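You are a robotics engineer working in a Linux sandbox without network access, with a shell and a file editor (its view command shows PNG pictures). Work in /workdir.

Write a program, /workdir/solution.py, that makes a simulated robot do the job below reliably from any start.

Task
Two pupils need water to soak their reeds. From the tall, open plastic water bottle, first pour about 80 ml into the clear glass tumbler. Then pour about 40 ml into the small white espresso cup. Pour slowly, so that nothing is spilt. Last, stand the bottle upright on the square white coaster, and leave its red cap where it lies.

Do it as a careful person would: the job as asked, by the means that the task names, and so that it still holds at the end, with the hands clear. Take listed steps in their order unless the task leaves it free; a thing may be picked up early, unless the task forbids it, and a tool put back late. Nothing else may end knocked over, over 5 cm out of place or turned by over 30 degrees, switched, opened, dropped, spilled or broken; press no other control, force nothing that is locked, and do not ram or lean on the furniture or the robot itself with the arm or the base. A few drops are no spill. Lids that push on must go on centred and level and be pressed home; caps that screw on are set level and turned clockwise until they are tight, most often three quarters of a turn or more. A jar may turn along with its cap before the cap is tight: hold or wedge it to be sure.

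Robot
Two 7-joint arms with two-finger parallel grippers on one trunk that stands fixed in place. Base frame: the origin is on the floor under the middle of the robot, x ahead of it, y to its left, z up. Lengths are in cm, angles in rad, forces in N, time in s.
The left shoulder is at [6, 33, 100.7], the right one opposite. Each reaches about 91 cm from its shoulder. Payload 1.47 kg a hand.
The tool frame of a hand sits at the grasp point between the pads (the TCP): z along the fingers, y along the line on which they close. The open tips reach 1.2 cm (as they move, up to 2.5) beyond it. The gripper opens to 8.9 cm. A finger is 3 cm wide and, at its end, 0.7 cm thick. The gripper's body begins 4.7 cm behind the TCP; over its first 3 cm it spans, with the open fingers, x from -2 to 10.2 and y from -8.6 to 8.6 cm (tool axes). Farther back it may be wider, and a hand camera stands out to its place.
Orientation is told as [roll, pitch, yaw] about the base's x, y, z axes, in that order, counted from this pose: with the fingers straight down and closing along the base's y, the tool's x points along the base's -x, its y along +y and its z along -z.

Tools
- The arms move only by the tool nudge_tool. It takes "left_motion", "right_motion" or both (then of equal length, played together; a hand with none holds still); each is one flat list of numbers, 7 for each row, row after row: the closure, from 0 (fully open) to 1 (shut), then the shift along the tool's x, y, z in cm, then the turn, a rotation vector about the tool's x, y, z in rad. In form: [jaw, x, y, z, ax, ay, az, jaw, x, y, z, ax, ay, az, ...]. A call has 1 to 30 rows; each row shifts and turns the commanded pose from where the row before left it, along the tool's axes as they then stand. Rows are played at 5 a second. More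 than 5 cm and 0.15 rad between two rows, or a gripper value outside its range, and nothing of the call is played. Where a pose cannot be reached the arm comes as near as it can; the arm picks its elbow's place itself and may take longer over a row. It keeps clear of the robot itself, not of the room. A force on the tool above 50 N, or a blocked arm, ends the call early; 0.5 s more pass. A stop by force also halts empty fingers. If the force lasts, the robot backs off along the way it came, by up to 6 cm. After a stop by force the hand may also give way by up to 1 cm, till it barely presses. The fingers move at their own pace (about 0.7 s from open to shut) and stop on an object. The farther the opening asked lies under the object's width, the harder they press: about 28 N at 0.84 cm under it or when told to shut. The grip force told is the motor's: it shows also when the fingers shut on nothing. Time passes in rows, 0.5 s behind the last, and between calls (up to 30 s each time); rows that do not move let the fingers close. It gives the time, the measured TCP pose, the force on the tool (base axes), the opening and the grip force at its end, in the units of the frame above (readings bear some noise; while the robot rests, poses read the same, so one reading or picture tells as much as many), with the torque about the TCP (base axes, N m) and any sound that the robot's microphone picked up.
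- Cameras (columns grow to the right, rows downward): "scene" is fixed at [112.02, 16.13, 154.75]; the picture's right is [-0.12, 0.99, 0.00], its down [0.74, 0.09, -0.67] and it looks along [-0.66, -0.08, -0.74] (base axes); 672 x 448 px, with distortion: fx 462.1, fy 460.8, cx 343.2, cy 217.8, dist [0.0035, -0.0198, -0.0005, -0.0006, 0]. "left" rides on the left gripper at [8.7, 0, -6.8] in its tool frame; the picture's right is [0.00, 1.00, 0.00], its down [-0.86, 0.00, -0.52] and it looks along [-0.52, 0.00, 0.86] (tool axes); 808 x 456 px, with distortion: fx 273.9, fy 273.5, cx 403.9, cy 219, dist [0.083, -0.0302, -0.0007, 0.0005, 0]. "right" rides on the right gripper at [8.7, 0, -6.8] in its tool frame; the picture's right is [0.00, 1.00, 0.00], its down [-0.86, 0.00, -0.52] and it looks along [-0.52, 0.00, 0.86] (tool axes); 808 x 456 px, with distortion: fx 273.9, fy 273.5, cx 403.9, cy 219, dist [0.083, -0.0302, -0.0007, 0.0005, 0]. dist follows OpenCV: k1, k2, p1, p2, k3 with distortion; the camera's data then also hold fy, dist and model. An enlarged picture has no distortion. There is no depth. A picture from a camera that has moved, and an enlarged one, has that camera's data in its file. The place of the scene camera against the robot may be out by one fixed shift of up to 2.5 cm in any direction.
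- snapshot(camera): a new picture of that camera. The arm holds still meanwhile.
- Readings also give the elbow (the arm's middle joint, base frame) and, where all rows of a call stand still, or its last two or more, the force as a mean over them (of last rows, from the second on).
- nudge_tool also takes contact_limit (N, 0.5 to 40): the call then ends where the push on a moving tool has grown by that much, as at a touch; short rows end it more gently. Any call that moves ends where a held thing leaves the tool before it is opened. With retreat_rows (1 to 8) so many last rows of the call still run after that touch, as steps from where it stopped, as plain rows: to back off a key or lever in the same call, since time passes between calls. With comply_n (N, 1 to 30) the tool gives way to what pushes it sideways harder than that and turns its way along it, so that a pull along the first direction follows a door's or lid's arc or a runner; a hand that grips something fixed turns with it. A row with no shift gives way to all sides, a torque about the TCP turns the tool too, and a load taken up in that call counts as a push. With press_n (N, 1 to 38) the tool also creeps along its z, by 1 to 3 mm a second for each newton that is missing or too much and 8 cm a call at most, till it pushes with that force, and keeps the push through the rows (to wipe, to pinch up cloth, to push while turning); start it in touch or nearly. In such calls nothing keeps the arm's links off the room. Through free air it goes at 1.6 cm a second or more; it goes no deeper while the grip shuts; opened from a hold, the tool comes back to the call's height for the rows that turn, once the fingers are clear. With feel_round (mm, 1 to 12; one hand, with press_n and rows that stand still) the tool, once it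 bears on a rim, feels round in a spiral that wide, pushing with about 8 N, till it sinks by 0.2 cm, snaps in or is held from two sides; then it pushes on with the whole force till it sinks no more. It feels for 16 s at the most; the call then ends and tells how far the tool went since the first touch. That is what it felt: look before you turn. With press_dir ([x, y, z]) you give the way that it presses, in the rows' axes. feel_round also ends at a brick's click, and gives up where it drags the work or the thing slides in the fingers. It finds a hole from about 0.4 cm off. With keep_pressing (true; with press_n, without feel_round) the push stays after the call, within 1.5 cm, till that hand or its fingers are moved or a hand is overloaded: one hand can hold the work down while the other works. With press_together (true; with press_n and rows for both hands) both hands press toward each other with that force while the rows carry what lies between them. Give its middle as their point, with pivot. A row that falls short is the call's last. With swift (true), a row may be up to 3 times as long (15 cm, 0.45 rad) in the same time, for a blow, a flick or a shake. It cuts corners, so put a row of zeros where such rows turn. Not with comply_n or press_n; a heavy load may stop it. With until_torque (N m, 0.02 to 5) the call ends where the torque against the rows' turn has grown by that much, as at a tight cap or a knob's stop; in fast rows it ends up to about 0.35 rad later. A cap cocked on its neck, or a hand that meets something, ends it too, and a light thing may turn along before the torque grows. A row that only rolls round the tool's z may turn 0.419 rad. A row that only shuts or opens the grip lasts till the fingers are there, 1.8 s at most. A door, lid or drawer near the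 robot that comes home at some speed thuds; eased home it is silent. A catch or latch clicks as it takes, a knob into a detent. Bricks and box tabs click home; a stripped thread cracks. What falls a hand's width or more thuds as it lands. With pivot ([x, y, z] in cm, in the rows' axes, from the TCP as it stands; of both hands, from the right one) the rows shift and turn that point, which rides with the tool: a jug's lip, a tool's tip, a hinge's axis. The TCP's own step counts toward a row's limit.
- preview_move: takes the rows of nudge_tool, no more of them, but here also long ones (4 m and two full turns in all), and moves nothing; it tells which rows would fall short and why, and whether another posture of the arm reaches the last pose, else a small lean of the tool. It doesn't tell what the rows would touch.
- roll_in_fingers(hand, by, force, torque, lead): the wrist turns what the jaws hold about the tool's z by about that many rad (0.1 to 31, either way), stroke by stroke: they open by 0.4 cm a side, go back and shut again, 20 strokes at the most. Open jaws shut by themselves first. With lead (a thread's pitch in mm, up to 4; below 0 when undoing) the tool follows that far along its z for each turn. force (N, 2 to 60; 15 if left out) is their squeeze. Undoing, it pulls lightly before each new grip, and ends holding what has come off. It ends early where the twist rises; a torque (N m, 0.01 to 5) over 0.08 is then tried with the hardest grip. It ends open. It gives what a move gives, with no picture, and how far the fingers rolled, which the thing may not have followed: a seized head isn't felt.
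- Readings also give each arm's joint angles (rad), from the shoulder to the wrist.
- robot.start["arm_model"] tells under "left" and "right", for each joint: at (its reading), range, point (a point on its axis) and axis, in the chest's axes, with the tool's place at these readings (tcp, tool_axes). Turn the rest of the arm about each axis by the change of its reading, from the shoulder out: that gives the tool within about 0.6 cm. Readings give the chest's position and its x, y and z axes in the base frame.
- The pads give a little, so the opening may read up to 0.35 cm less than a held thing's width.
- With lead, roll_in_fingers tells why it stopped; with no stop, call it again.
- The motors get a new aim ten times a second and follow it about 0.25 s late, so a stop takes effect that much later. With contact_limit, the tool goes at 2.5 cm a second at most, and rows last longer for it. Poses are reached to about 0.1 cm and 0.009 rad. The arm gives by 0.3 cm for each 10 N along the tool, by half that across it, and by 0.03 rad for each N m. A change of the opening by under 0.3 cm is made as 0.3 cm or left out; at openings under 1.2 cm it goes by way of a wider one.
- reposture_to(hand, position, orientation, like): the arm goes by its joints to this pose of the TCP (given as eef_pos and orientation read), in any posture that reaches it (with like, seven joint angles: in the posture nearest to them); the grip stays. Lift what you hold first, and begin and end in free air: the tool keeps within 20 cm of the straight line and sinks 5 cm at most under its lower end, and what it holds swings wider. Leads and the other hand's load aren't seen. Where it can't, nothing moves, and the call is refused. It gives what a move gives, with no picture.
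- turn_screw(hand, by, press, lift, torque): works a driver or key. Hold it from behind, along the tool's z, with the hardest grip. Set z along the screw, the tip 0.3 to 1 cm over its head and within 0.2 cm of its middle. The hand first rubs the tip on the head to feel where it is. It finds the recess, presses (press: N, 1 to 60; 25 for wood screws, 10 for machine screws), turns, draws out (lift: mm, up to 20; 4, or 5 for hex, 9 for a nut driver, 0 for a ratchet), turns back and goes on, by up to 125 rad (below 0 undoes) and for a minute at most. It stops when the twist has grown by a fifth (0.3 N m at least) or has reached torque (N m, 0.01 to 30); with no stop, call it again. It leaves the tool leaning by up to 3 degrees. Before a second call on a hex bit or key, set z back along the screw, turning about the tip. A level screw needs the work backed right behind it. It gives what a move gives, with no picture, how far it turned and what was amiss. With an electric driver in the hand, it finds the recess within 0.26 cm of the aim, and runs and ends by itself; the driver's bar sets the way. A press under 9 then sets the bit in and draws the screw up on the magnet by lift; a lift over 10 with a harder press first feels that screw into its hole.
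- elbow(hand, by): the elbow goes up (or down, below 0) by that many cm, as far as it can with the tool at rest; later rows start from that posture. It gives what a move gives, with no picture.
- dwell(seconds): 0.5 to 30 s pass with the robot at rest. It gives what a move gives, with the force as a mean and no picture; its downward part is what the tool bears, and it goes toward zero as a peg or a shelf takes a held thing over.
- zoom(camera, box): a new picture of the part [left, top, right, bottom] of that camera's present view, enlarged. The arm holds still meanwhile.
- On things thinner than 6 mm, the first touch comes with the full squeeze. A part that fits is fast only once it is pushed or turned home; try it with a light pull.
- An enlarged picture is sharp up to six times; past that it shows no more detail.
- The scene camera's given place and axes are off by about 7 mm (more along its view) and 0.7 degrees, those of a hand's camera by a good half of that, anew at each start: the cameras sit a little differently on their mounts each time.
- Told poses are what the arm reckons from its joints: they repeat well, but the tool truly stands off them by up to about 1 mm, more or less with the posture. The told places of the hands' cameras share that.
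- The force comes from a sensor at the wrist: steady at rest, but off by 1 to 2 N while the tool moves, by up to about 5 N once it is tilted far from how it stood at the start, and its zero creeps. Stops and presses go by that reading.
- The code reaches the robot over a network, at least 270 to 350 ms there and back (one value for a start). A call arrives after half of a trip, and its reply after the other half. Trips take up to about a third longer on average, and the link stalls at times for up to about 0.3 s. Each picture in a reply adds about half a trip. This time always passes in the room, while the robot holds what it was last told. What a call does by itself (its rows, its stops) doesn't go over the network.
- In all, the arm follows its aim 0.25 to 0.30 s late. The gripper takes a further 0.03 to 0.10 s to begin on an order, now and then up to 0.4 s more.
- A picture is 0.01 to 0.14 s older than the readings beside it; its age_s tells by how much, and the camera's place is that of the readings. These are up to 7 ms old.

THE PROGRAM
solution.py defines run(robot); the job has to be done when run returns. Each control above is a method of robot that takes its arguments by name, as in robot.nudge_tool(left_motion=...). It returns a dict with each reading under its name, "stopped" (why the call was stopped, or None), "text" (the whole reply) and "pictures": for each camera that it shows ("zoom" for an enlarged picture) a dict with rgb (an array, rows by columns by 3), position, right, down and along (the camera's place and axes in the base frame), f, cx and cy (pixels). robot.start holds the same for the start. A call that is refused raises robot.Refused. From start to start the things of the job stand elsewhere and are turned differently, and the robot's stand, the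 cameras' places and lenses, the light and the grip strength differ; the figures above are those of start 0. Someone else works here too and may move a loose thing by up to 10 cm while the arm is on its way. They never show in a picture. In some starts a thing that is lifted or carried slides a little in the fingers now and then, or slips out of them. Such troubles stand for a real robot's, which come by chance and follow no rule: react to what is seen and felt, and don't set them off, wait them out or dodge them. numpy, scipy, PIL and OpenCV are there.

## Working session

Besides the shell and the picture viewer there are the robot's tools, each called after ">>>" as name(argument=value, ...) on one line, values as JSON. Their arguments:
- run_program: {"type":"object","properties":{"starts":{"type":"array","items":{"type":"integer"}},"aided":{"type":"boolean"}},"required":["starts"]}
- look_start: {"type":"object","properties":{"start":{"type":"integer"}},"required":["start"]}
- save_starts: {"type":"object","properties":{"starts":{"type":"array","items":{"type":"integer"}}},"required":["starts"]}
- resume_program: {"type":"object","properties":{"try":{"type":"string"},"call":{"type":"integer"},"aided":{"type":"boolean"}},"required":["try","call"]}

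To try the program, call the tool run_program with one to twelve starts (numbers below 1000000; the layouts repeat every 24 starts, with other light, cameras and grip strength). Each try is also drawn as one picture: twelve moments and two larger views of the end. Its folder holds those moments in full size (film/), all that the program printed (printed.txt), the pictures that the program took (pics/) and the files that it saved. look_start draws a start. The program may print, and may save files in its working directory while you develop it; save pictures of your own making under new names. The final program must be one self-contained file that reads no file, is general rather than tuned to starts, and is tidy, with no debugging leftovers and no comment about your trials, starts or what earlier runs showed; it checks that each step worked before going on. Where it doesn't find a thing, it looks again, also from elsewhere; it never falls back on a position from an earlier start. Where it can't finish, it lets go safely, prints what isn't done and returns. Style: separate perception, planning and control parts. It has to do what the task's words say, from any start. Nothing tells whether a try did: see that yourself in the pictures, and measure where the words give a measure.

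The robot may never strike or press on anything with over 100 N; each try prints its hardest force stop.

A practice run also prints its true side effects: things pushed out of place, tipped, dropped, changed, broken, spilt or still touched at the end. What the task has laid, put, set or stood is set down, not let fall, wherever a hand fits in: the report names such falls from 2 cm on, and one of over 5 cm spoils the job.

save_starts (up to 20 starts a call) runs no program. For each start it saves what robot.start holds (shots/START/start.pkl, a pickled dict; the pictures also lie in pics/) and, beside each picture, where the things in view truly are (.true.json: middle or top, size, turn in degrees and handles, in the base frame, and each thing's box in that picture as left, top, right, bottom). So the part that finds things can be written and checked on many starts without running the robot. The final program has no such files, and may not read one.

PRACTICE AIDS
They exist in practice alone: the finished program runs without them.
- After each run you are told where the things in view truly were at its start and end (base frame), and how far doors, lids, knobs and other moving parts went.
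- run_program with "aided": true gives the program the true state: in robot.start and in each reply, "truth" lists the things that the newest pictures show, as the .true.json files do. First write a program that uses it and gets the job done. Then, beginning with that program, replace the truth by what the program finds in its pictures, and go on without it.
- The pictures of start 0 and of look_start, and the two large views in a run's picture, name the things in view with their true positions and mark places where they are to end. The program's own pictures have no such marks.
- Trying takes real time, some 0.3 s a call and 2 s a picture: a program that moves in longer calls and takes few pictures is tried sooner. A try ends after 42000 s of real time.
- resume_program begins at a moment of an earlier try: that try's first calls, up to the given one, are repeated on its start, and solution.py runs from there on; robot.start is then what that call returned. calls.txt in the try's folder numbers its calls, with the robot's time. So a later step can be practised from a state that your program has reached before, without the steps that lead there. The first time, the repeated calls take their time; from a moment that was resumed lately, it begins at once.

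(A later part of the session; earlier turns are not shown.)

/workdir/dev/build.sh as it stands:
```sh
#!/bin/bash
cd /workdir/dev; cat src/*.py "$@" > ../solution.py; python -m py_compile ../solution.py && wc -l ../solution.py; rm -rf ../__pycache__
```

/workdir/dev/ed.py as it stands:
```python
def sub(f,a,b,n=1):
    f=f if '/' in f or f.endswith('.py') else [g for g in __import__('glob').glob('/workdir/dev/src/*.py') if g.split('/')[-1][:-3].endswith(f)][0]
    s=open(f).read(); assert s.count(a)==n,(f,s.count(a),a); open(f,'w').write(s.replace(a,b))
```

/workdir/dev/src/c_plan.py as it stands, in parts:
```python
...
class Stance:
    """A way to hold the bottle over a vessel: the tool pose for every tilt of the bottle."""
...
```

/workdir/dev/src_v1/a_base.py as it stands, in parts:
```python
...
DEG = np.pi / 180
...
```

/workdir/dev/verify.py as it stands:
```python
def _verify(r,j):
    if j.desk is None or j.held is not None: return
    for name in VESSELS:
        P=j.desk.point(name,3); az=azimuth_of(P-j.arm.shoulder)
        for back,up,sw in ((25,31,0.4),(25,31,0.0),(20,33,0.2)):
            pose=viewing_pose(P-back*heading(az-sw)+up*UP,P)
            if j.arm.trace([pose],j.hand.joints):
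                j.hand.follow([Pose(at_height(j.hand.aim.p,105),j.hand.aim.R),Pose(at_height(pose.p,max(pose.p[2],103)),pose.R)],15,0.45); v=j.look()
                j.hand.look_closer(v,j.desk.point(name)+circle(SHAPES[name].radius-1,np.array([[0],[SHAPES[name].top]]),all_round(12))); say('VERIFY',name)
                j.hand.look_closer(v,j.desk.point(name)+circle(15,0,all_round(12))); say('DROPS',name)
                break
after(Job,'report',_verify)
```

```bash
cat /tmp/bash_jobs.1000/8c5eb773d695/stdout /tmp/bash_jobs.1000/8c5eb773d695/stderr
```

```text
 0 200 ok   | t  -92/ 68 l1.1 s0.0 1.00(68) 0.78(73) | t  -92/ 68 l1.0 s0.0 1.00(68) 0.78(73) | c -100/ 50 l1.3 s0.0 1.00(82) 1.00(79) | c -100/ 50 l1.1 s0.0 1.00(82) 1.00(79)
 0 200 slip | t  -92/ 74 l1.1 s0.0 1.00(65) 0.75(73) | t  -92/ 74 l1.0 s0.0 1.00(65) 0.75(73) | c -100/ 50 l1.3 s0.0 1.00(86) 1.00(79) | c -100/ 50 l1.1 s0.0 1.00(86) 1.00(79)
 0 245 ok   | t  -92/ 68 l1.2 s0.0 1.00(68) 0.78(73) | t  -92/ 68 l1.1 s0.0 1.00(68) 0.78(73) | c -100/ 50 l1.5 s0.0 1.00(82) 1.00(79) | c -100/ 50 l1.3 s0.0 1.00(82) 1.00(79)
 0 245 slip | t  -92/ 74 l1.2 s0.0 1.00(65) 0.75(73) | t  -92/ 74 l1.1 s0.0 1.00(65) 0.75(73) | c -100/ 50 l1.5 s0.0 1.00(86) 1.00(79) | c -100/ 50 l1.3 s0.0 1.00(86) 1.00(79)
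 0 295 ok   | t  -92/ 68 l1.4 s0.0 1.00(68) 0.78(73) | t  -92/ 68 l1.2 s0.0 1.00(68) 0.78(73) | c -100/ 50 l1.9 s0.0 1.00(82) 1.00(79) | c -100/ 50 l1.6 s0.0 1.00(82) 1.00(79)
 0 295 slip | t  -92/ 74 l1.4 s0.0 1.00(65) 0.75(73) | t  -92/ 74 l1.2 s0.0 1.00(65) 0.75(73) | c -100/ 50 l1.9 s0.0 1.00(86) 1.00(79) | c -100/ 50 l1.6 s0.0 1.00(86) 1.00(79)
 1 245 slip | t -102/ 74 l1.3 s0.0 1.00(65) 0.75(73) | t -102/ 62 l1.1 s0.0 1.00(76) 1.00(75) | c  -94/ 50 l1.5 s0.0 1.00(86) 1.00(79) | c  -94/ 50 l1.3 s0.0 1.00(86) 1.00(79)
 1 295 slip | t -102/ 74 l1.5 s0.0 1.00(65) 0.75(73) | t -102/ 68 l1.2 s0.0 1.00(70) 0.83(74) | c  -94/ 50 l1.9 s0.0 1.00(86) 1.00(79) | c  -94/ 50 l1.6 s0.0 1.00(86) 1.00(79)
 2 200 ok   | t -104/ 68 l1.2 s0.0 1.00(68) 0.78(73) | t -104/ 68 l1.0 s0.0 1.00(68) 0.78(73) | c  -93/ 50 l1.3 s0.0 1.00(82) 1.00(79) | c  -93/ 50 l1.1 s0.0 1.00(82) 1.00(79)
 2 200 slip | t -104/ 74 l1.1 s0.0 1.00(65) 0.72(73) | t -104/ 68 l1.0 s0.0 1.00(70) 0.83(74) | c  -93/ 50 l1.3 s0.0 1.00(86) 1.00(79) | c  -93/ 50 l1.1 s0.0 1.00(86) 1.00(79)
 2 245 ok   | t -104/ 68 l1.5 s0.0 1.00(68) 0.78(73) | t -104/ 68 l1.1 s0.0 1.00(68) 0.78(73) | c  -93/ 50 l1.5 s0.0 1.00(82) 1.00(79) | c  -93/ 50 l1.3 s0.0 1.00(82) 1.00(79)
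 2 245 slip | t -104/ 74 l1.4 s0.0 1.00(65) 0.72(73) | t -104/ 74 l1.1 s0.0 1.00(65) 0.72(73) | c  -93/ 50 l1.5 s0.0 1.00(86) 1.00(79) | c  -93/ 50 l1.3 s0.0 1.00(86) 1.00(79)
 2 295 ok   | t   66/-74 l1.4 s0.0 1.00(62) 0.69(71) | t -104/ 68 l1.3 s0.0 1.00(68) 0.78(73) | c  -93/ 50 l1.9 s0.0 1.00(82) 1.00(79) | c  -93/ 50 l1.6 s0.0 1.00(82) 1.00(79)
 2 295 slip | t   66/-74 l1.4 s0.0 1.00(65) 0.72(73) | t -104/ 68 l1.3 s0.0 1.00(70) 0.83(74) | c  -93/ 50 l1.9 s0.0 1.00(86) 1.00(79) | c  -93/ 50 l1.6 s0.0 1.00(86) 1.00(79)
 4 200 slip | t  -81/ 68 l1.1 s0.0 1.00(70) 0.83(74) | t  -81/ 68 l1.0 s0.0 1.00(70) 0.83(74) | c  -88/ 62 l1.3 s0.0 1.00(76) 1.00(78) | c  -88/ 62 l1.1 s0.0 1.00(76) 1.00(78)
 4 245 ok   | t  -81/ 62 l1.2 s0.0 1.00(73) 0.89(74) | t  -81/ 68 l1.1 s0.0 1.00(68) 0.78(73) | c  -88/ 62 l1.5 s0.0 1.00(73) 1.00(77) | c  -88/ 62 l1.3 s0.0 1.00(73) 1.00(77)
 4 245 slip | t  -94/ 74 l1.2 s0.1 1.00(65) 0.72(73) | t  -94/ 74 l1.1 s0.1 1.00(65) 0.72(73) | c  -88/ 62 l1.5 s0.0 1.00(76) 1.00(78) | c  -88/ 62 l1.3 s0.0 1.00(76) 1.00(78)
 4 295 slip | t  -94/ 74 l1.4 s0.1 1.00(65) 0.72(73) | t  -94/ 74 l1.2 s0.1 1.00(65) 0.72(73) | c  -88/ 62 l1.9 s0.0 1.00(76) 1.00(78) | c  -88/ 62 l1.6 s0.0 1.00(76) 1.00(78)
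 6 200 ok   | t -103/ 74 l1.2 s0.0 1.00(62) 0.69(71) | t -103/ 74 l1.0 s0.0 1.00(62) 0.69(71) | c  -66/ 62 l1.3 s0.0 1.00(73) 1.00(76) | c  -66/ 62 l1.1 s0.0 1.00(73) 1.00(76)
 6 200 slip | t -103/ 74 l1.2 s0.0 1.00(65) 0.72(73) | t -103/ 74 l1.0 s0.0 1.00(65) 0.72(73) | c  -66/ 62 l1.3 s0.0 1.00(76) 1.00(76) | c  -66/ 62 l1.1 s0.0 1.00(76) 1.00(76)
 6 245 ok   | t -116/ 74 l1.5 s0.0 1.00(62) 0.69(71) | t -103/ 74 l1.2 s0.0 1.00(62) 0.69(71) | c  -66/ 62 l1.5 s0.0 1.00(73) 1.00(76) | c  -66/ 62 l1.3 s0.0 1.00(73) 1.00(76)
 6 245 slip | t -116/ 74 l1.4 s0.0 1.00(65) 0.72(73) | t -103/ 74 l1.2 s0.0 1.00(65) 0.72(73) | c  -66/ 62 l1.5 s0.0 1.00(76) 1.00(76) | c  -66/ 62 l1.3 s0.0 1.00(76) 1.00(76)
 6 295 ok   | t  -66/ 62 l1.4 s0.0 1.00(73) 0.89(74) | t -116/ 74 l1.3 s0.0 1.00(62) 0.69(71) | c  -66/ 62 l1.9 s0.0 1.00(73) 1.00(76) | c  -66/ 62 l1.7 s0.0 1.00(73) 1.00(76)
 6 295 slip | t  -66/ 62 l1.4 s0.0 1.00(76) 1.00(75) | t -116/ 74 l1.3 s0.0 1.00(65) 0.72(73) | c  -66/ 62 l1.9 s0.0 1.00(76) 1.00(76) | c  -66/ 62 l1.6 s0.0 1.00(76) 1.00(76)
 7 200 ok   | t -102/ 74 l1.1 s0.0 1.00(62) 0.69(71) | t -102/ 74 l1.0 s0.0 1.00(62) 0.69(71) | c  -89/ 50 l1.3 s0.0 1.00(82) 1.00(79) | c  -89/ 50 l1.1 s0.0 1.00(82) 1.00(79)
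 7 200 slip | t -102/ 74 l1.1 s0.0 1.00(65) 0.75(73) | t -102/ 74 l1.0 s0.0 1.00(65) 0.75(73) | c  -89/ 50 l1.3 s0.0 1.00(86) 1.00(79) | c  -89/ 50 l1.1 s0.0 1.00(86) 1.00(79)
 7 245 ok   | t -114/ 68 l1.3 s0.0 1.00(68) 0.78(73) | t -102/ 74 l1.2 s0.0 1.00(62) 0.69(71) | c  -89/ 50 l1.5 s0.0 1.00(82) 1.00(79) | c  -89/ 50 l1.3 s0.0 1.00(82) 1.00(79)
 7 245 slip | t -114/ 68 l1.3 s0.0 1.00(70) 0.81(74) | t -102/ 74 l1.2 s0.0 1.00(65) 0.75(73) | c  -89/ 50 l1.5 s0.0 1.00(86) 1.00(79) | c  -89/ 50 l1.3 s0.0 1.00(86) 1.00(79)
 7 295 ok   | t   68/-74 l1.4 s0.0 1.00(62) 0.70(71) | t -114/ 68 l1.3 s0.0 1.00(68) 0.78(73) | c  -89/ 50 l1.9 s0.0 1.00(82) 1.00(79) | c  -89/ 50 l1.6 s0.0 1.00(82) 1.00(79)
 7 295 slip | t   68/-74 l1.4 s0.0 1.00(65) 0.75(73) | t -102/ 74 l1.4 s0.0 1.00(65) 0.75(73) | c  -89/ 50 l1.9 s0.0 1.00(86) 1.00(79) | c  -89/ 50 l1.6 s0.0 1.00(86) 1.00(79)
 8 200 ok   | t  -90/ 74 l1.1 s0.0 1.00(62) 0.72(71) | t -102/ 74 l1.1 s0.0 1.00(62) 0.69(71) | c  -91/ 50 l1.3 s0.0 1.00(82) 1.00(79) | c  -91/ 50 l1.1 s0.0 1.00(82) 1.00(79)
 8 200 slip | t -102/ 74 l1.2 s0.0 1.00(65) 0.75(73) | t -102/ 74 l1.0 s0.0 1.00(65) 0.75(73) | c  -91/ 50 l1.3 s0.0 1.00(86) 1.00(79) | c  -91/ 50 l1.1 s0.0 1.00(86) 1.00(79)
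 8 245 ok   | t  -65/ 50 l1.2 s0.0 1.00(82) 0.80(77) | t -102/ 74 l1.2 s0.0 1.00(62) 0.69(71) | c  -91/ 50 l1.5 s0.0 1.00(82) 1.00(79) | c  -91/ 50 l1.3 s0.0 1.00(82) 1.00(79)
 8 245 slip | t -115/ 74 l1.4 s0.0 1.00(65) 0.72(73) | t -102/ 74 l1.2 s0.0 1.00(65) 0.75(73) | c  -91/ 50 l1.5 s0.0 1.00(86) 1.00(79) | c  -91/ 50 l1.3 s0.0 1.00(86) 1.00(79)
 8 295 ok   | t  -65/ 50 l1.4 s0.0 1.00(82) 0.80(77) | t  -90/ 74 l1.4 s0.0 1.00(62) 0.72(71) | c  -91/ 50 l1.9 s0.0 1.00(82) 1.00(79) | c  -91/ 50 l1.6 s0.0 1.00(82) 1.00(79)
 8 295 slip | t  -65/ 50 l1.4 s0.0 1.00(86) 0.73(78) | t -102/ 74 l1.4 s0.0 1.00(65) 0.75(73) | c  -91/ 50 l1.9 s0.0 1.00(86) 1.00(79) | c  -91/ 50 l1.6 s0.0 1.00(86) 1.00(79)
 9 200 ok   | t  -89/ 68 l1.4 s0.0 1.00(68) 0.78(73) | t  -89/ 68 l1.1 s0.0 1.00(68) 0.78(73) | c  -93/ 50 l1.3 s0.0 1.00(82) 1.00(79) | c  -93/ 50 l1.1 s0.0 1.00(82) 1.00(79)
 9 200 slip | t  -89/ 74 l1.3 s0.0 1.00(65) 0.75(73) | t  -89/ 68 l1.0 s0.0 1.00(70) 0.81(74) | c  -93/ 50 l1.3 s0.0 1.00(86) 1.00(79) | c  -93/ 50 l1.1 s0.0 1.00(86) 1.00(79)
 9 245 ok   | t   56/-68 l1.2 s0.0 1.00(68) 0.78(73) | t  -89/ 68 l1.2 s0.0 1.00(68) 0.78(73) | c  -93/ 50 l1.5 s0.0 1.00(82) 1.00(79) | c  -93/ 50 l1.3 s0.0 1.00(82) 1.00(79)
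 9 245 slip | t  -89/ 74 l1.6 s0.0 1.00(65) 0.75(73) | t  -89/ 68 l1.2 s0.0 1.00(70) 0.81(74) | c  -93/ 50 l1.5 s0.0 1.00(86) 1.00(79) | c  -93/ 50 l1.3 s0.0 1.00(86) 1.00(79)
 9 295 ok   | t   56/-74 l1.4 s0.0 1.00(62) 0.69(71) | t  -89/ 68 l1.6 s0.0 1.00(68) 0.78(73) | c  -93/ 50 l1.9 s0.0 1.00(82) 1.00(79) | c  -93/ 50 l1.6 s0.0 1.00(82) 1.00(79)
 9 295 slip | t   56/-74 l1.4 s0.0 1.00(65) 0.72(73) | t  -89/ 74 l1.5 s0.0 1.00(65) 0.75(73) | c  -93/ 50 l1.9 s0.0 1.00(86) 1.00(79) | c  -93/ 50 l1.6 s0.0 1.00(86) 1.00(79)
10 200 ok   | t -104/ 74 l1.1 s0.0 1.00(62) 0.69(71) | t -104/ 74 l1.0 s0.0 1.00(62) 0.69(71) | c  -93/ 50 l1.3 s0.0 1.00(82) 1.00(79) | c  -93/ 50 l1.1 s0.0 1.00(82) 1.00(79)
10 200 slip | t -104/ 74 l1.1 s0.0 1.00(65) 0.72(73) | t -104/ 74 l1.0 s0.0 1.00(65) 0.72(73) | c  -93/ 50 l1.3 s0.0 1.00(86) 1.00(79) | c  -93/ 50 l1.1 s0.0 1.00(86) 1.00(79)
10 245 ok   | t  -91/ 74 l1.2 s0.0 1.00(62) 0.69(71) | t -104/ 74 l1.1 s0.0 1.00(62) 0.69(71) | c  -93/ 50 l1.5 s0.0 1.00(82) 1.00(79) | c  -93/ 50 l1.3 s0.0 1.00(82) 1.00(79)
10 245 slip | t  -91/ 68 l1.3 s0.0 1.00(70) 0.83(74) | t -104/ 74 l1.2 s0.0 1.00(65) 0.72(73) | c  -93/ 50 l1.5 s0.0 1.00(86) 1.00(79) | c  -93/ 50 l1.3 s0.0 1.00(86) 1.00(79)
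10 295 ok   | t  -91/ 74 l1.5 s0.0 1.00(62) 0.69(71) | t  -91/ 68 l1.2 s0.0 1.00(68) 0.78(73) | c  -93/ 50 l1.9 s0.0 1.00(82) 1.00(79) | c  -93/ 50 l1.6 s0.0 1.00(82) 1.00(79)
10 295 slip | t  -79/ 62 l1.4 s0.0 1.00(76) 1.00(75) | t -104/ 74 l1.4 s0.0 1.00(65) 0.72(73) | c  -93/ 50 l1.9 s0.0 1.00(86) 1.00(79) | c  -93/ 50 l1.6 s0.0 1.00(86) 1.00(79)
11 200 ok   | t  -93/ 74 l1.1 s0.0 1.00(62) 0.69(71) | t  -93/ 74 l1.0 s0.0 1.00(62) 0.69(71) | c -100/ 62 l1.3 s0.0 1.00(73) 1.00(77) | c -100/ 62 l1.1 s0.0 1.00(73) 1.00(77)
11 200 slip | t  -93/ 74 l1.1 s0.0 1.00(65) 0.72(73) | t  -93/ 74 l1.0 s0.0 1.00(65) 0.72(73) | c  -88/ 62 l1.3 s0.0 1.00(76) 1.00(76) | c  -88/ 62 l1.1 s0.0 1.00(76) 1.00(76)
11 245 ok   | t  -93/ 74 l1.2 s0.0 1.00(62) 0.69(71) | t  -93/ 74 l1.1 s0.0 1.00(62) 0.69(71) | c -100/ 62 l1.5 s0.0 1.00(73) 1.00(77) | c -100/ 62 l1.3 s0.0 1.00(73) 1.00(77)
11 245 slip | t  -93/ 74 l1.2 s0.0 1.00(65) 0.72(73) | t  -93/ 74 l1.1 s0.0 1.00(65) 0.72(73) | c  -88/ 62 l1.5 s0.0 1.00(76) 1.00(76) | c  -88/ 62 l1.3 s0.0 1.00(76) 1.00(76)
11 295 ok   | t  -93/ 74 l1.4 s0.0 1.00(62) 0.69(71) | t  -93/ 74 l1.2 s0.0 1.00(62) 0.69(71) | c -100/ 62 l1.9 s0.0 1.00(73) 1.00(77) | c -100/ 62 l1.7 s0.0 1.00(73) 1.00(77)
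11 295 slip | t  -93/ 74 l1.4 s0.0 1.00(65) 0.72(73) | t  -93/ 74 l1.2 s0.0 1.00(65) 0.72(73) | c  -88/ 62 l1.9 s0.0 1.00(76) 1.00(76) | c  -88/ 62 l1.6 s0.0 1.00(76) 1.00(76)
12 200 ok   | t -106/ 74 l1.1 s0.0 1.00(62) 0.69(71) | t -106/ 74 l1.0 s0.0 1.00(62) 0.69(71) | c  -94/ 50 l1.3 s0.0 1.00(82) 1.00(79) | c  -94/ 50 l1.1 s0.0 1.00(82) 1.00(79)
12 200 slip | t -106/ 74 l1.1 s0.0 1.00(65) 0.72(73) | t -106/ 74 l1.0 s0.0 1.00(65) 0.72(73) | c  -94/ 50 l1.3 s0.0 1.00(86) 1.00(79) | c  -94/ 50 l1.1 s0.0 1.00(86) 1.00(79)
12 245 ok   | t -106/ 74 l1.6 s0.0 1.00(62) 0.69(71) | t -106/ 74 l1.1 s0.0 1.00(62) 0.69(71) | c  -94/ 50 l1.5 s0.0 1.00(82) 1.00(79) | c  -94/ 50 l1.3 s0.0 1.00(82) 1.00(79)
12 245 slip | t -118/ 68 l1.3 s0.0 1.00(70) 0.81(74) | t -106/ 74 l1.1 s0.0 1.00(65) 0.72(73) | c  -94/ 50 l1.5 s0.0 1.00(86) 1.00(79) | c  -94/ 50 l1.3 s0.0 1.00(86) 1.00(79)
12 295 ok   | t   64/-74 l1.4 s0.0 1.00(62) 0.69(71) | t -106/ 74 l1.4 s0.0 1.00(62) 0.69(71) | c  -94/ 50 l1.9 s0.0 1.00(82) 1.00(79) | c  -94/ 50 l1.6 s0.0 1.00(82) 1.00(79)
12 295 slip | t   64/-74 l1.4 s0.0 1.00(65) 0.72(73) | t -106/ 74 l1.4 s0.0 1.00(65) 0.72(73) | c  -94/ 50 l1.9 s0.0 1.00(86) 1.00(79) | c  -94/ 50 l1.6 s0.0 1.00(86) 1.00(79)
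13 200 slip | t  -84/ 68 l1.1 s0.2 1.00(70) 0.81(74) | t  -84/ 68 l1.0 s0.2 1.00(70) 0.81(74) | c  -80/ 50 l1.3 s0.0 1.00(86) 1.00(79) | c  -80/ 50 l1.1 s0.0 1.00(86) 1.00(79)
13 245 slip | t  -84/ 68 l1.2 s0.2 1.00(70) 0.81(74) | t  -84/ 68 l1.1 s0.2 1.00(70) 0.81(74) | c  -80/ 50 l1.5 s0.0 1.00(86) 1.00(79) | c  -80/ 50 l1.3 s0.0 1.00(86) 1.00(79)
13 295 ok   | t  -84/ 62 l1.4 s0.0 1.00(73) 0.89(74) | t  -84/ 68 l1.2 s0.0 1.00(68) 0.78(73) | c  -80/ 50 l1.9 s0.0 1.00(82) 1.00(79) | c  -80/ 50 l1.6 s0.0 1.00(82) 1.00(79)
13 295 slip | t  -84/ 68 l1.4 s0.2 1.00(70) 0.81(74) | t  -84/ 68 l1.2 s0.2 1.00(70) 0.81(74) | c  -80/ 50 l1.9 s0.0 1.00(86) 1.00(79) | c  -80/ 50 l1.6 s0.0 1.00(86) 1.00(79)
14 200 ok   | t  -94/ 50 l1.1 s0.0 1.00(82) 0.78(77) | t  -94/ 50 l1.0 s0.0 1.00(82) 0.78(77) | c   61/-68 l4.5 s0.5 1.00(68) 1.00(74) | c   61/-68 l4.3 s0.5 1.00(68) 1.00(74)
14 200 slip | t  -94/ 50 l1.1 s0.0 1.00(86) 0.72(77) | t  -94/ 50 l1.0 s0.0 1.00(86) 0.72(77) | c   61/-68 l6.9 s0.8 1.00(70) 1.00(75) | c   61/-68 l6.7 s0.8 1.00(70) 1.00(75)
14 245 ok   | t  -94/ 50 l1.2 s0.0 1.00(82) 0.78(77) | t  -94/ 50 l1.1 s0.0 1.00(82) 0.78(77) | c   61/-68 l4.8 s0.5 1.00(68) 1.00(74) | c   61/-68 l4.6 s0.5 1.00(68) 1.00(74)
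14 245 slip | t  -94/ 50 l1.2 s0.0 1.00(86) 0.72(77) | t  -94/ 50 l1.1 s0.0 1.00(86) 0.72(77) | c   61/-68 l7.2 s0.7 1.00(70) 1.00(75) | c   61/-68 l6.9 s0.7 1.00(70) 1.00(75)
14 295 ok   | t  -94/ 50 l1.4 s0.0 1.00(82) 0.78(77) | t  -94/ 50 l1.2 s0.0 1.00(82) 0.78(77) | c   61/-68 l5.1 s0.5 1.00(68) 1.00(74) | c   61/-68 l4.9 s0.5 1.00(68) 1.00(74)
14 295 slip | t  -94/ 50 l1.4 s0.0 1.00(86) 0.72(77) | t  -94/ 50 l1.2 s0.0 1.00(86) 0.72(77) | c   61/-68 l7.5 s0.7 1.00(70) 1.00(75) | c   61/-68 l7.3 s0.7 1.00(70) 1.00(75)
15 200 ok   | t -106/ 68 l1.5 s0.0 1.00(68) 0.78(73) | t -106/ 68 l1.1 s0.0 1.00(68) 0.78(73) | c  -97/ 62 l1.3 s0.0 1.00(73) 1.00(76) | c  -97/ 62 l1.1 s0.0 1.00(73) 1.00(76)
15 200 slip | t -106/ 74 l1.3 s0.0 1.00(65) 0.72(73) | t -106/ 74 l1.0 s0.0 1.00(65) 0.72(73) | c  -97/ 62 l1.3 s0.0 1.00(76) 1.00(76) | c  -97/ 62 l1.1 s0.0 1.00(76) 1.00(76)
15 245 ok   | t   64/-50 l1.2 s0.0 1.00(82) 0.77(77) | t -106/ 68 l1.3 s0.0 1.00(68) 0.78(73) | c  -97/ 62 l1.5 s0.0 1.00(73) 1.00(76) | c  -97/ 62 l1.3 s0.0 1.00(73) 1.00(76)
15 245 slip | t -106/ 74 l1.6 s0.0 1.00(65) 0.72(73) | t -106/ 74 l1.2 s0.0 1.00(65) 0.72(73) | c  -97/ 62 l1.5 s0.0 1.00(76) 1.00(76) | c  -97/ 62 l1.3 s0.0 1.00(76) 1.00(76)
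15 295 ok   | t   64/-50 l1.4 s0.0 1.00(82) 0.77(77) | t -106/ 68 l1.6 s0.0 1.00(68) 0.78(73) | c  -97/ 62 l1.9 s0.0 1.00(73) 1.00(76) | c  -97/ 62 l1.7 s0.0 1.00(73) 1.00(76)
15 295 slip | t  -56/ 50 l1.4 s0.0 1.00(86) 0.73(78) | t -106/ 74 l1.5 s0.0 1.00(65) 0.72(73) | c  -97/ 62 l1.9 s0.0 1.00(76) 1.00(76) | c  -97/ 62 l1.6 s0.0 1.00(76) 1.00(76)
17 200 ok   | t -106/ 68 l1.1 s0.0 1.00(68) 0.78(73) | t -106/ 68 l1.0 s0.0 1.00(68) 0.78(73) | c  -93/ 50 l1.3 s0.0 1.00(82) 1.00(79) | c  -93/ 50 l1.1 s0.0 1.00(82) 1.00(79)
17 200 slip | t -106/ 68 l1.1 s0.0 1.00(70) 0.81(74) | t -106/ 68 l1.0 s0.0 1.00(70) 0.81(74) | c  -93/ 50 l1.3 s0.0 1.00(86) 1.00(79) | c  -93/ 50 l1.1 s0.0 1.00(86) 1.00(79)
17 245 ok   | t -106/ 68 l1.3 s0.0 1.00(68) 0.78(73) | t -106/ 68 l1.1 s0.0 1.00(68) 0.78(73) | c  -93/ 50 l1.5 s0.0 1.00(82) 1.00(79) | c  -93/ 50 l1.3 s0.0 1.00(82) 1.00(79)
17 245 slip | t -106/ 68 l1.3 s0.0 1.00(70) 0.81(74) | t -106/ 74 l1.1 s0.0 1.00(65) 0.72(73) | c  -93/ 50 l1.5 s0.0 1.00(86) 1.00(79) | c  -93/ 50 l1.3 s0.0 1.00(86) 1.00(79)
17 295 ok   | t -106/ 68 l1.6 s0.0 1.00(68) 0.78(73) | t -106/ 68 l1.2 s0.0 1.00(68) 0.78(73) | c  -93/ 50 l1.9 s0.0 1.00(82) 1.00(79) | c  -93/ 50 l1.6 s0.0 1.00(82) 1.00(79)
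17 295 slip | t -106/ 68 l1.6 s0.0 1.00(70) 0.81(74) | t -106/ 74 l1.2 s0.0 1.00(65) 0.72(73) | c  -93/ 50 l1.9 s0.0 1.00(86) 1.00(79) | c  -93/ 50 l1.6 s0.0 1.00(86) 1.00(79)
19 245 ok   | t  -88/ 62 l1.2 s0.0 1.00(73) 0.92(74) | t -101/ 74 l1.1 s0.0 1.00(62) 0.69(71) | c  -68/ 62 l1.5 s0.0 1.00(73) 1.00(76) | c  -68/ 62 l1.3 s0.0 1.00(73) 1.00(76)
19 245 slip | t -101/ 74 l1.3 s0.0 1.00(65) 0.75(73) | t -101/ 74 l1.1 s0.0 1.00(65) 0.75(73) | c  -68/ 62 l1.5 s0.0 1.00(76) 1.00(76) | c  -68/ 62 l1.3 s0.0 1.00(76) 1.00(76)
19 295 ok   | t  -88/ 74 l1.4 s0.0 1.00(62) 0.69(71) | t -101/ 62 l1.3 s0.0 1.00(73) 0.89(74) | c  -68/ 62 l1.9 s0.0 1.00(73) 1.00(76) | c  -68/ 62 l1.7 s0.0 1.00(73) 1.00(76)
19 295 slip | t  -88/ 62 l1.4 s0.0 1.00(76) 1.00(75) | t -101/ 74 l1.2 s0.0 1.00(65) 0.75(73) | c  -68/ 62 l1.9 s0.0 1.00(76) 1.00(76) | c  -68/ 62 l1.6 s0.0 1.00(76) 1.00(76)
20 200 ok   | t  -69/ 68 l1.9 s0.5 1.00(68) 0.78(73) | t  -69/ 68 l1.5 s0.5 1.00(68) 0.78(73) | c  -66/ 62 l1.3 s0.0 1.00(73) 1.00(76) | c  -66/ 62 l1.1 s0.0 1.00(73) 1.00(76)
20 200 slip | t  -81/ 74 l2.8 s0.9 1.00(65) 0.75(73) | t  -81/ 74 l2.4 s0.9 1.00(65) 0.75(73) | c  -66/ 62 l1.3 s0.0 1.00(76) 1.00(76) | c  -66/ 62 l1.1 s0.0 1.00(76) 1.00(76)
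20 245 ok   | t  -56/ 62 l1.4 s1.0 1.00(73) 0.89(74) | t  -69/ 68 l1.8 s0.4 1.00(68) 0.78(73) | c  -66/ 62 l1.5 s0.0 1.00(73) 1.00(76) | c  -66/ 62 l1.3 s0.0 1.00(73) 1.00(76)
20 245 slip | t  -81/ 74 l3.0 s0.9 1.00(65) 0.75(73) | t  -81/ 74 l2.6 s0.9 1.00(65) 0.75(73) | c  -66/ 62 l1.5 s0.0 1.00(76) 1.00(76) | c  -66/ 62 l1.3 s0.0 1.00(76) 1.00(76)
20 295 slip | t  -81/ 74 l3.2 s0.9 1.00(65) 0.75(73) | t  -81/ 74 l2.9 s0.9 1.00(65) 0.75(73) | c  -66/ 62 l1.9 s0.0 1.00(76) 1.00(76) | c  -66/ 62 l1.6 s0.0 1.00(76) 1.00(76)
21 200 slip | t  -71/ 68 l1.9 s0.3 1.00(70) 0.83(74) | t  -71/ 68 l1.6 s0.3 1.00(70) 0.83(74) | c  -81/ 62 l1.3 s0.0 1.00(76) 1.00(76) | c  -81/ 62 l1.1 s0.0 1.00(76) 1.00(76)
21 245 slip | t  -71/ 68 l2.1 s0.3 1.00(70) 0.83(74) | t  -71/ 68 l1.8 s0.3 1.00(70) 0.83(74) | c  -81/ 62 l1.5 s0.0 1.00(76) 1.00(76) | c  -81/ 62 l1.3 s0.0 1.00(76) 1.00(76)
21 295 slip | t  -71/ 68 l2.3 s0.2 1.00(70) 0.83(74) | t  -71/ 68 l2.0 s0.2 1.00(70) 0.83(74) | c  -81/ 62 l1.9 s0.0 1.00(76) 1.00(76) | c  -81/ 62 l1.6 s0.0 1.00(76) 1.00(76)
22 200 slip | t  -98/ 68 l1.1 s0.1 1.00(70) 0.81(74) | t  -98/ 68 l1.0 s0.1 1.00(70) 0.81(74) | c  -91/ 50 l1.3 s0.0 1.00(86) 1.00(79) | c  -91/ 50 l1.1 s0.0 1.00(86) 1.00(79)
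22 245 ok   | t  -98/ 68 l1.2 s0.1 1.00(68) 0.78(73) | t  -98/ 68 l1.1 s0.1 1.00(68) 0.78(73) | c  -91/ 50 l1.5 s0.0 1.00(82) 1.00(79) | c  -91/ 50 l1.3 s0.0 1.00(82) 1.00(79)
22 245 slip | t  -98/ 68 l1.2 s0.1 1.00(70) 0.81(74) | t  -98/ 68 l1.1 s0.1 1.00(70) 0.81(74) | c  -91/ 50 l1.5 s0.0 1.00(86) 1.00(79) | c  -91/ 50 l1.3 s0.0 1.00(86) 1.00(79)
22 295 ok   | t  -98/ 68 l1.4 s0.1 1.00(68) 0.78(73) | t  -98/ 68 l1.2 s0.1 1.00(68) 0.78(73) | c -104/ 62 l2.0 s0.0 1.00(73) 1.00(77) | c  -91/ 50 l1.6 s0.0 1.00(82) 1.00(79)
22 295 slip | t  -98/ 68 l1.4 s0.1 1.00(70) 0.81(74) | t  -98/ 68 l1.2 s0.1 1.00(70) 0.81(74) | c  -91/ 50 l1.9 s0.0 1.00(86) 1.00(79) | c  -91/ 50 l1.6 s0.0 1.00(86) 1.00(79)
23 200 slip | t  -94/ 68 l1.1 s0.0 1.00(70) 0.82(74) | t  -94/ 68 l1.0 s0.0 1.00(70) 0.82(74) | c  101/-62 l1.3 s0.8 1.00(76) 1.00(76) | c  101/-62 l1.1 s0.8 1.00(76) 1.00(76)
23 245 slip | t  -94/ 68 l1.2 s0.0 1.00(70) 0.82(74) | t  -94/ 68 l1.1 s0.0 1.00(70) 0.82(74) | c   89/-62 l2.1 s0.1 1.00(76) 1.00(76) | c  101/-62 l1.3 s0.8 1.00(76) 1.00(76)
23 295 slip | t  -94/ 68 l1.4 s0.0 1.00(70) 0.82(74) | t  -94/ 68 l1.2 s0.0 1.00(70) 0.82(74) | c   89/-62 l2.1 s0.1 1.00(76) 1.00(76) | c   89/-62 l2.1 s0.1 1.00(76) 1.00(76)

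real	10m31.729s
user	20m27.206s
sys	0m3.124s
```

```bash
cd /workdir/dev && python - <<'E'
from ed import sub
sub('plan','''    """The stance in easy reach in which the water has the shortest fall."""
''','''    """The stance in easy reach in which the water has the shortest fall.

    A hand that lies flatter reaches farther, but its camera sees less of the vessel.
    """
''')
sub('plan','''            for spin in np.array([50, 62, 68, 74]) * DEG:
                draft = Stance(np.zeros(3), straight - side * (85 * DEG + swing), side * spin, held)
''','''            for spin, drawback in ((50 * DEG, 0.0), (62 * DEG, 0.0), (68 * DEG, 0.7), (74 * DEG, 1.2)):
                draft = Stance(np.zeros(3), straight - side * (85 * DEG + swing), side * spin, held)
''')
sub('plan','''                    options.append((cost, stance))
''','''                    options.append((cost + drawback, stance))
''')
E
OMP_NUM_THREADS=1 python t47.py 210 | awk -F'|' '{print $1 $5 "|" $9}'; ./build.sh logwrap.py verify.py
```

```text
 0   az  -67 spin  62 lift 1.2 str 0.0 sag  9.0 low  9.0 | az -100 spin  50 lift 1.3 str 0.0 sag  6.3 low  7.5 2.3s
 1   az -102 spin  50 lift 1.2 str 0.0 sag  0.7 low  9.0 | az  -94 spin  50 lift 1.3 str 0.0 sag  8.3 low  9.0 2.0s
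 2   az -104 spin  62 lift 1.3 str 0.0 sag  0.7 low  9.0 | az  -93 spin  50 lift 1.3 str 0.0 sag  9.0 low  9.0 2.0s
 3   az  -95 spin  50 lift 1.2 str 0.0 sag  8.8 low  9.0 | az  -99 spin  50 lift 1.3 str 0.0 sag  5.6 low  8.4 2.5s
 4   az  -81 spin  62 lift 1.2 str 0.0 sag  8.6 low  9.0 | az  -88 spin  62 lift 1.3 str 0.0 sag  2.2 low  9.0 1.8s
 5   az  -98 spin  50 lift 1.2 str 0.0 sag  9.0 low  9.0 | az  -81 spin  62 lift 1.3 str 0.0 sag  9.0 low  9.0 1.8s
 6   az  -66 spin  62 lift 1.2 str 0.0 sag  0.7 low  9.0 | az  -66 spin  62 lift 1.3 str 0.0 sag  9.0 low  9.0 2.3s
 7   az  -64 spin  50 lift 1.2 str 0.0 sag  0.7 low  9.0 | az  -89 spin  50 lift 1.3 str 0.0 sag  9.0 low  9.0 1.9s
 8?  az  -77 spin  62 lift 1.2 str 0.0 sag  0.7 low  9.0 | az  -91 spin  50 lift 1.3 str 0.0 sag  9.0 low  9.0 2.0s
 9   az  -89 spin  62 lift 1.6 str 0.0 sag  0.7 low  9.0 | az  -93 spin  50 lift 1.3 str 0.0 sag  9.0 low  9.0 2.1s
10   az  -91 spin  50 lift 1.2 str 0.0 sag  0.7 low  9.0 | az  -93 spin  50 lift 1.3 str 0.0 sag  9.0 low  9.0 1.9s
11   az  -68 spin  62 lift 1.2 str 0.0 sag  8.5 low  9.0 | az -100 spin  62 lift 1.3 str 0.0 sag  2.2 low  9.0 2.1s
12?  az -118 spin  62 lift 1.2 str 0.1 sag  0.7 low  9.0 | az  -94 spin  50 lift 1.3 str 0.0 sag  9.0 low  9.0 2.0s
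13?  az  -84 spin  62 lift 1.2 str 0.0 sag  9.0 low  9.0 | az  -80 spin  50 lift 1.3 str 0.0 sag  3.1 low  9.0 1.8s
14   az  -94 spin  50 lift 1.2 str 0.0 sag  9.0 low  9.0 | az   61 spin -68 lift 4.6 str 0.5 sag  4.6 low  9.0 1.5s
15   az  -69 spin  62 lift 1.2 str 0.0 sag  0.7 low  7.7 | az  -97 spin  62 lift 1.3 str 0.0 sag  9.0 low  9.0 2.2s
16   az  -96 spin  50 lift 1.2 str 0.0 sag  6.0 low  9.0 | az  -92 spin  50 lift 1.3 str 0.0 sag  9.0 low  9.0 2.5s
17   az -106 spin  62 lift 1.2 str 0.1 sag  1.6 low  9.0 | az  -93 spin  50 lift 1.3 str 0.0 sag  9.0 low  9.0 2.0s
18   az  -93 spin  62 lift 1.2 str 0.0 sag  9.0 low  9.0 | az  -96 spin  50 lift 1.3 str 0.0 sag  9.0 low  9.0 2.4s
19   az -101 spin  62 lift 1.2 str 0.0 sag  0.7 low  9.0 | az  -68 spin  62 lift 1.3 str 0.0 sag  5.8 low  9.0 1.9s
20   az  -69 spin  68 lift 2.0 str 0.5 sag  3.0 low  9.0 | az  -66 spin  62 lift 1.3 str 0.0 sag  9.0 low  9.0 2.2s
21   az  -71 spin  62 lift 1.2 str 0.0 sag  4.1 low  9.0 | az  -94 spin  62 lift 1.3 str 0.0 sag  9.0 low  9.0 2.3s
22   az  -85 spin  62 lift 1.2 str 0.0 sag  8.5 low  9.0 | az  -91 spin  50 lift 1.3 str 0.0 sag  3.9 low  9.0 2.0s
23   az  -94 spin  62 lift 1.2 str 0.0 sag  9.0 low  9.0 | az   76 spin -50 lift 1.3 str 0.0 sag  7.2 low  9.0 2.0s
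1553 ../solution.py
```

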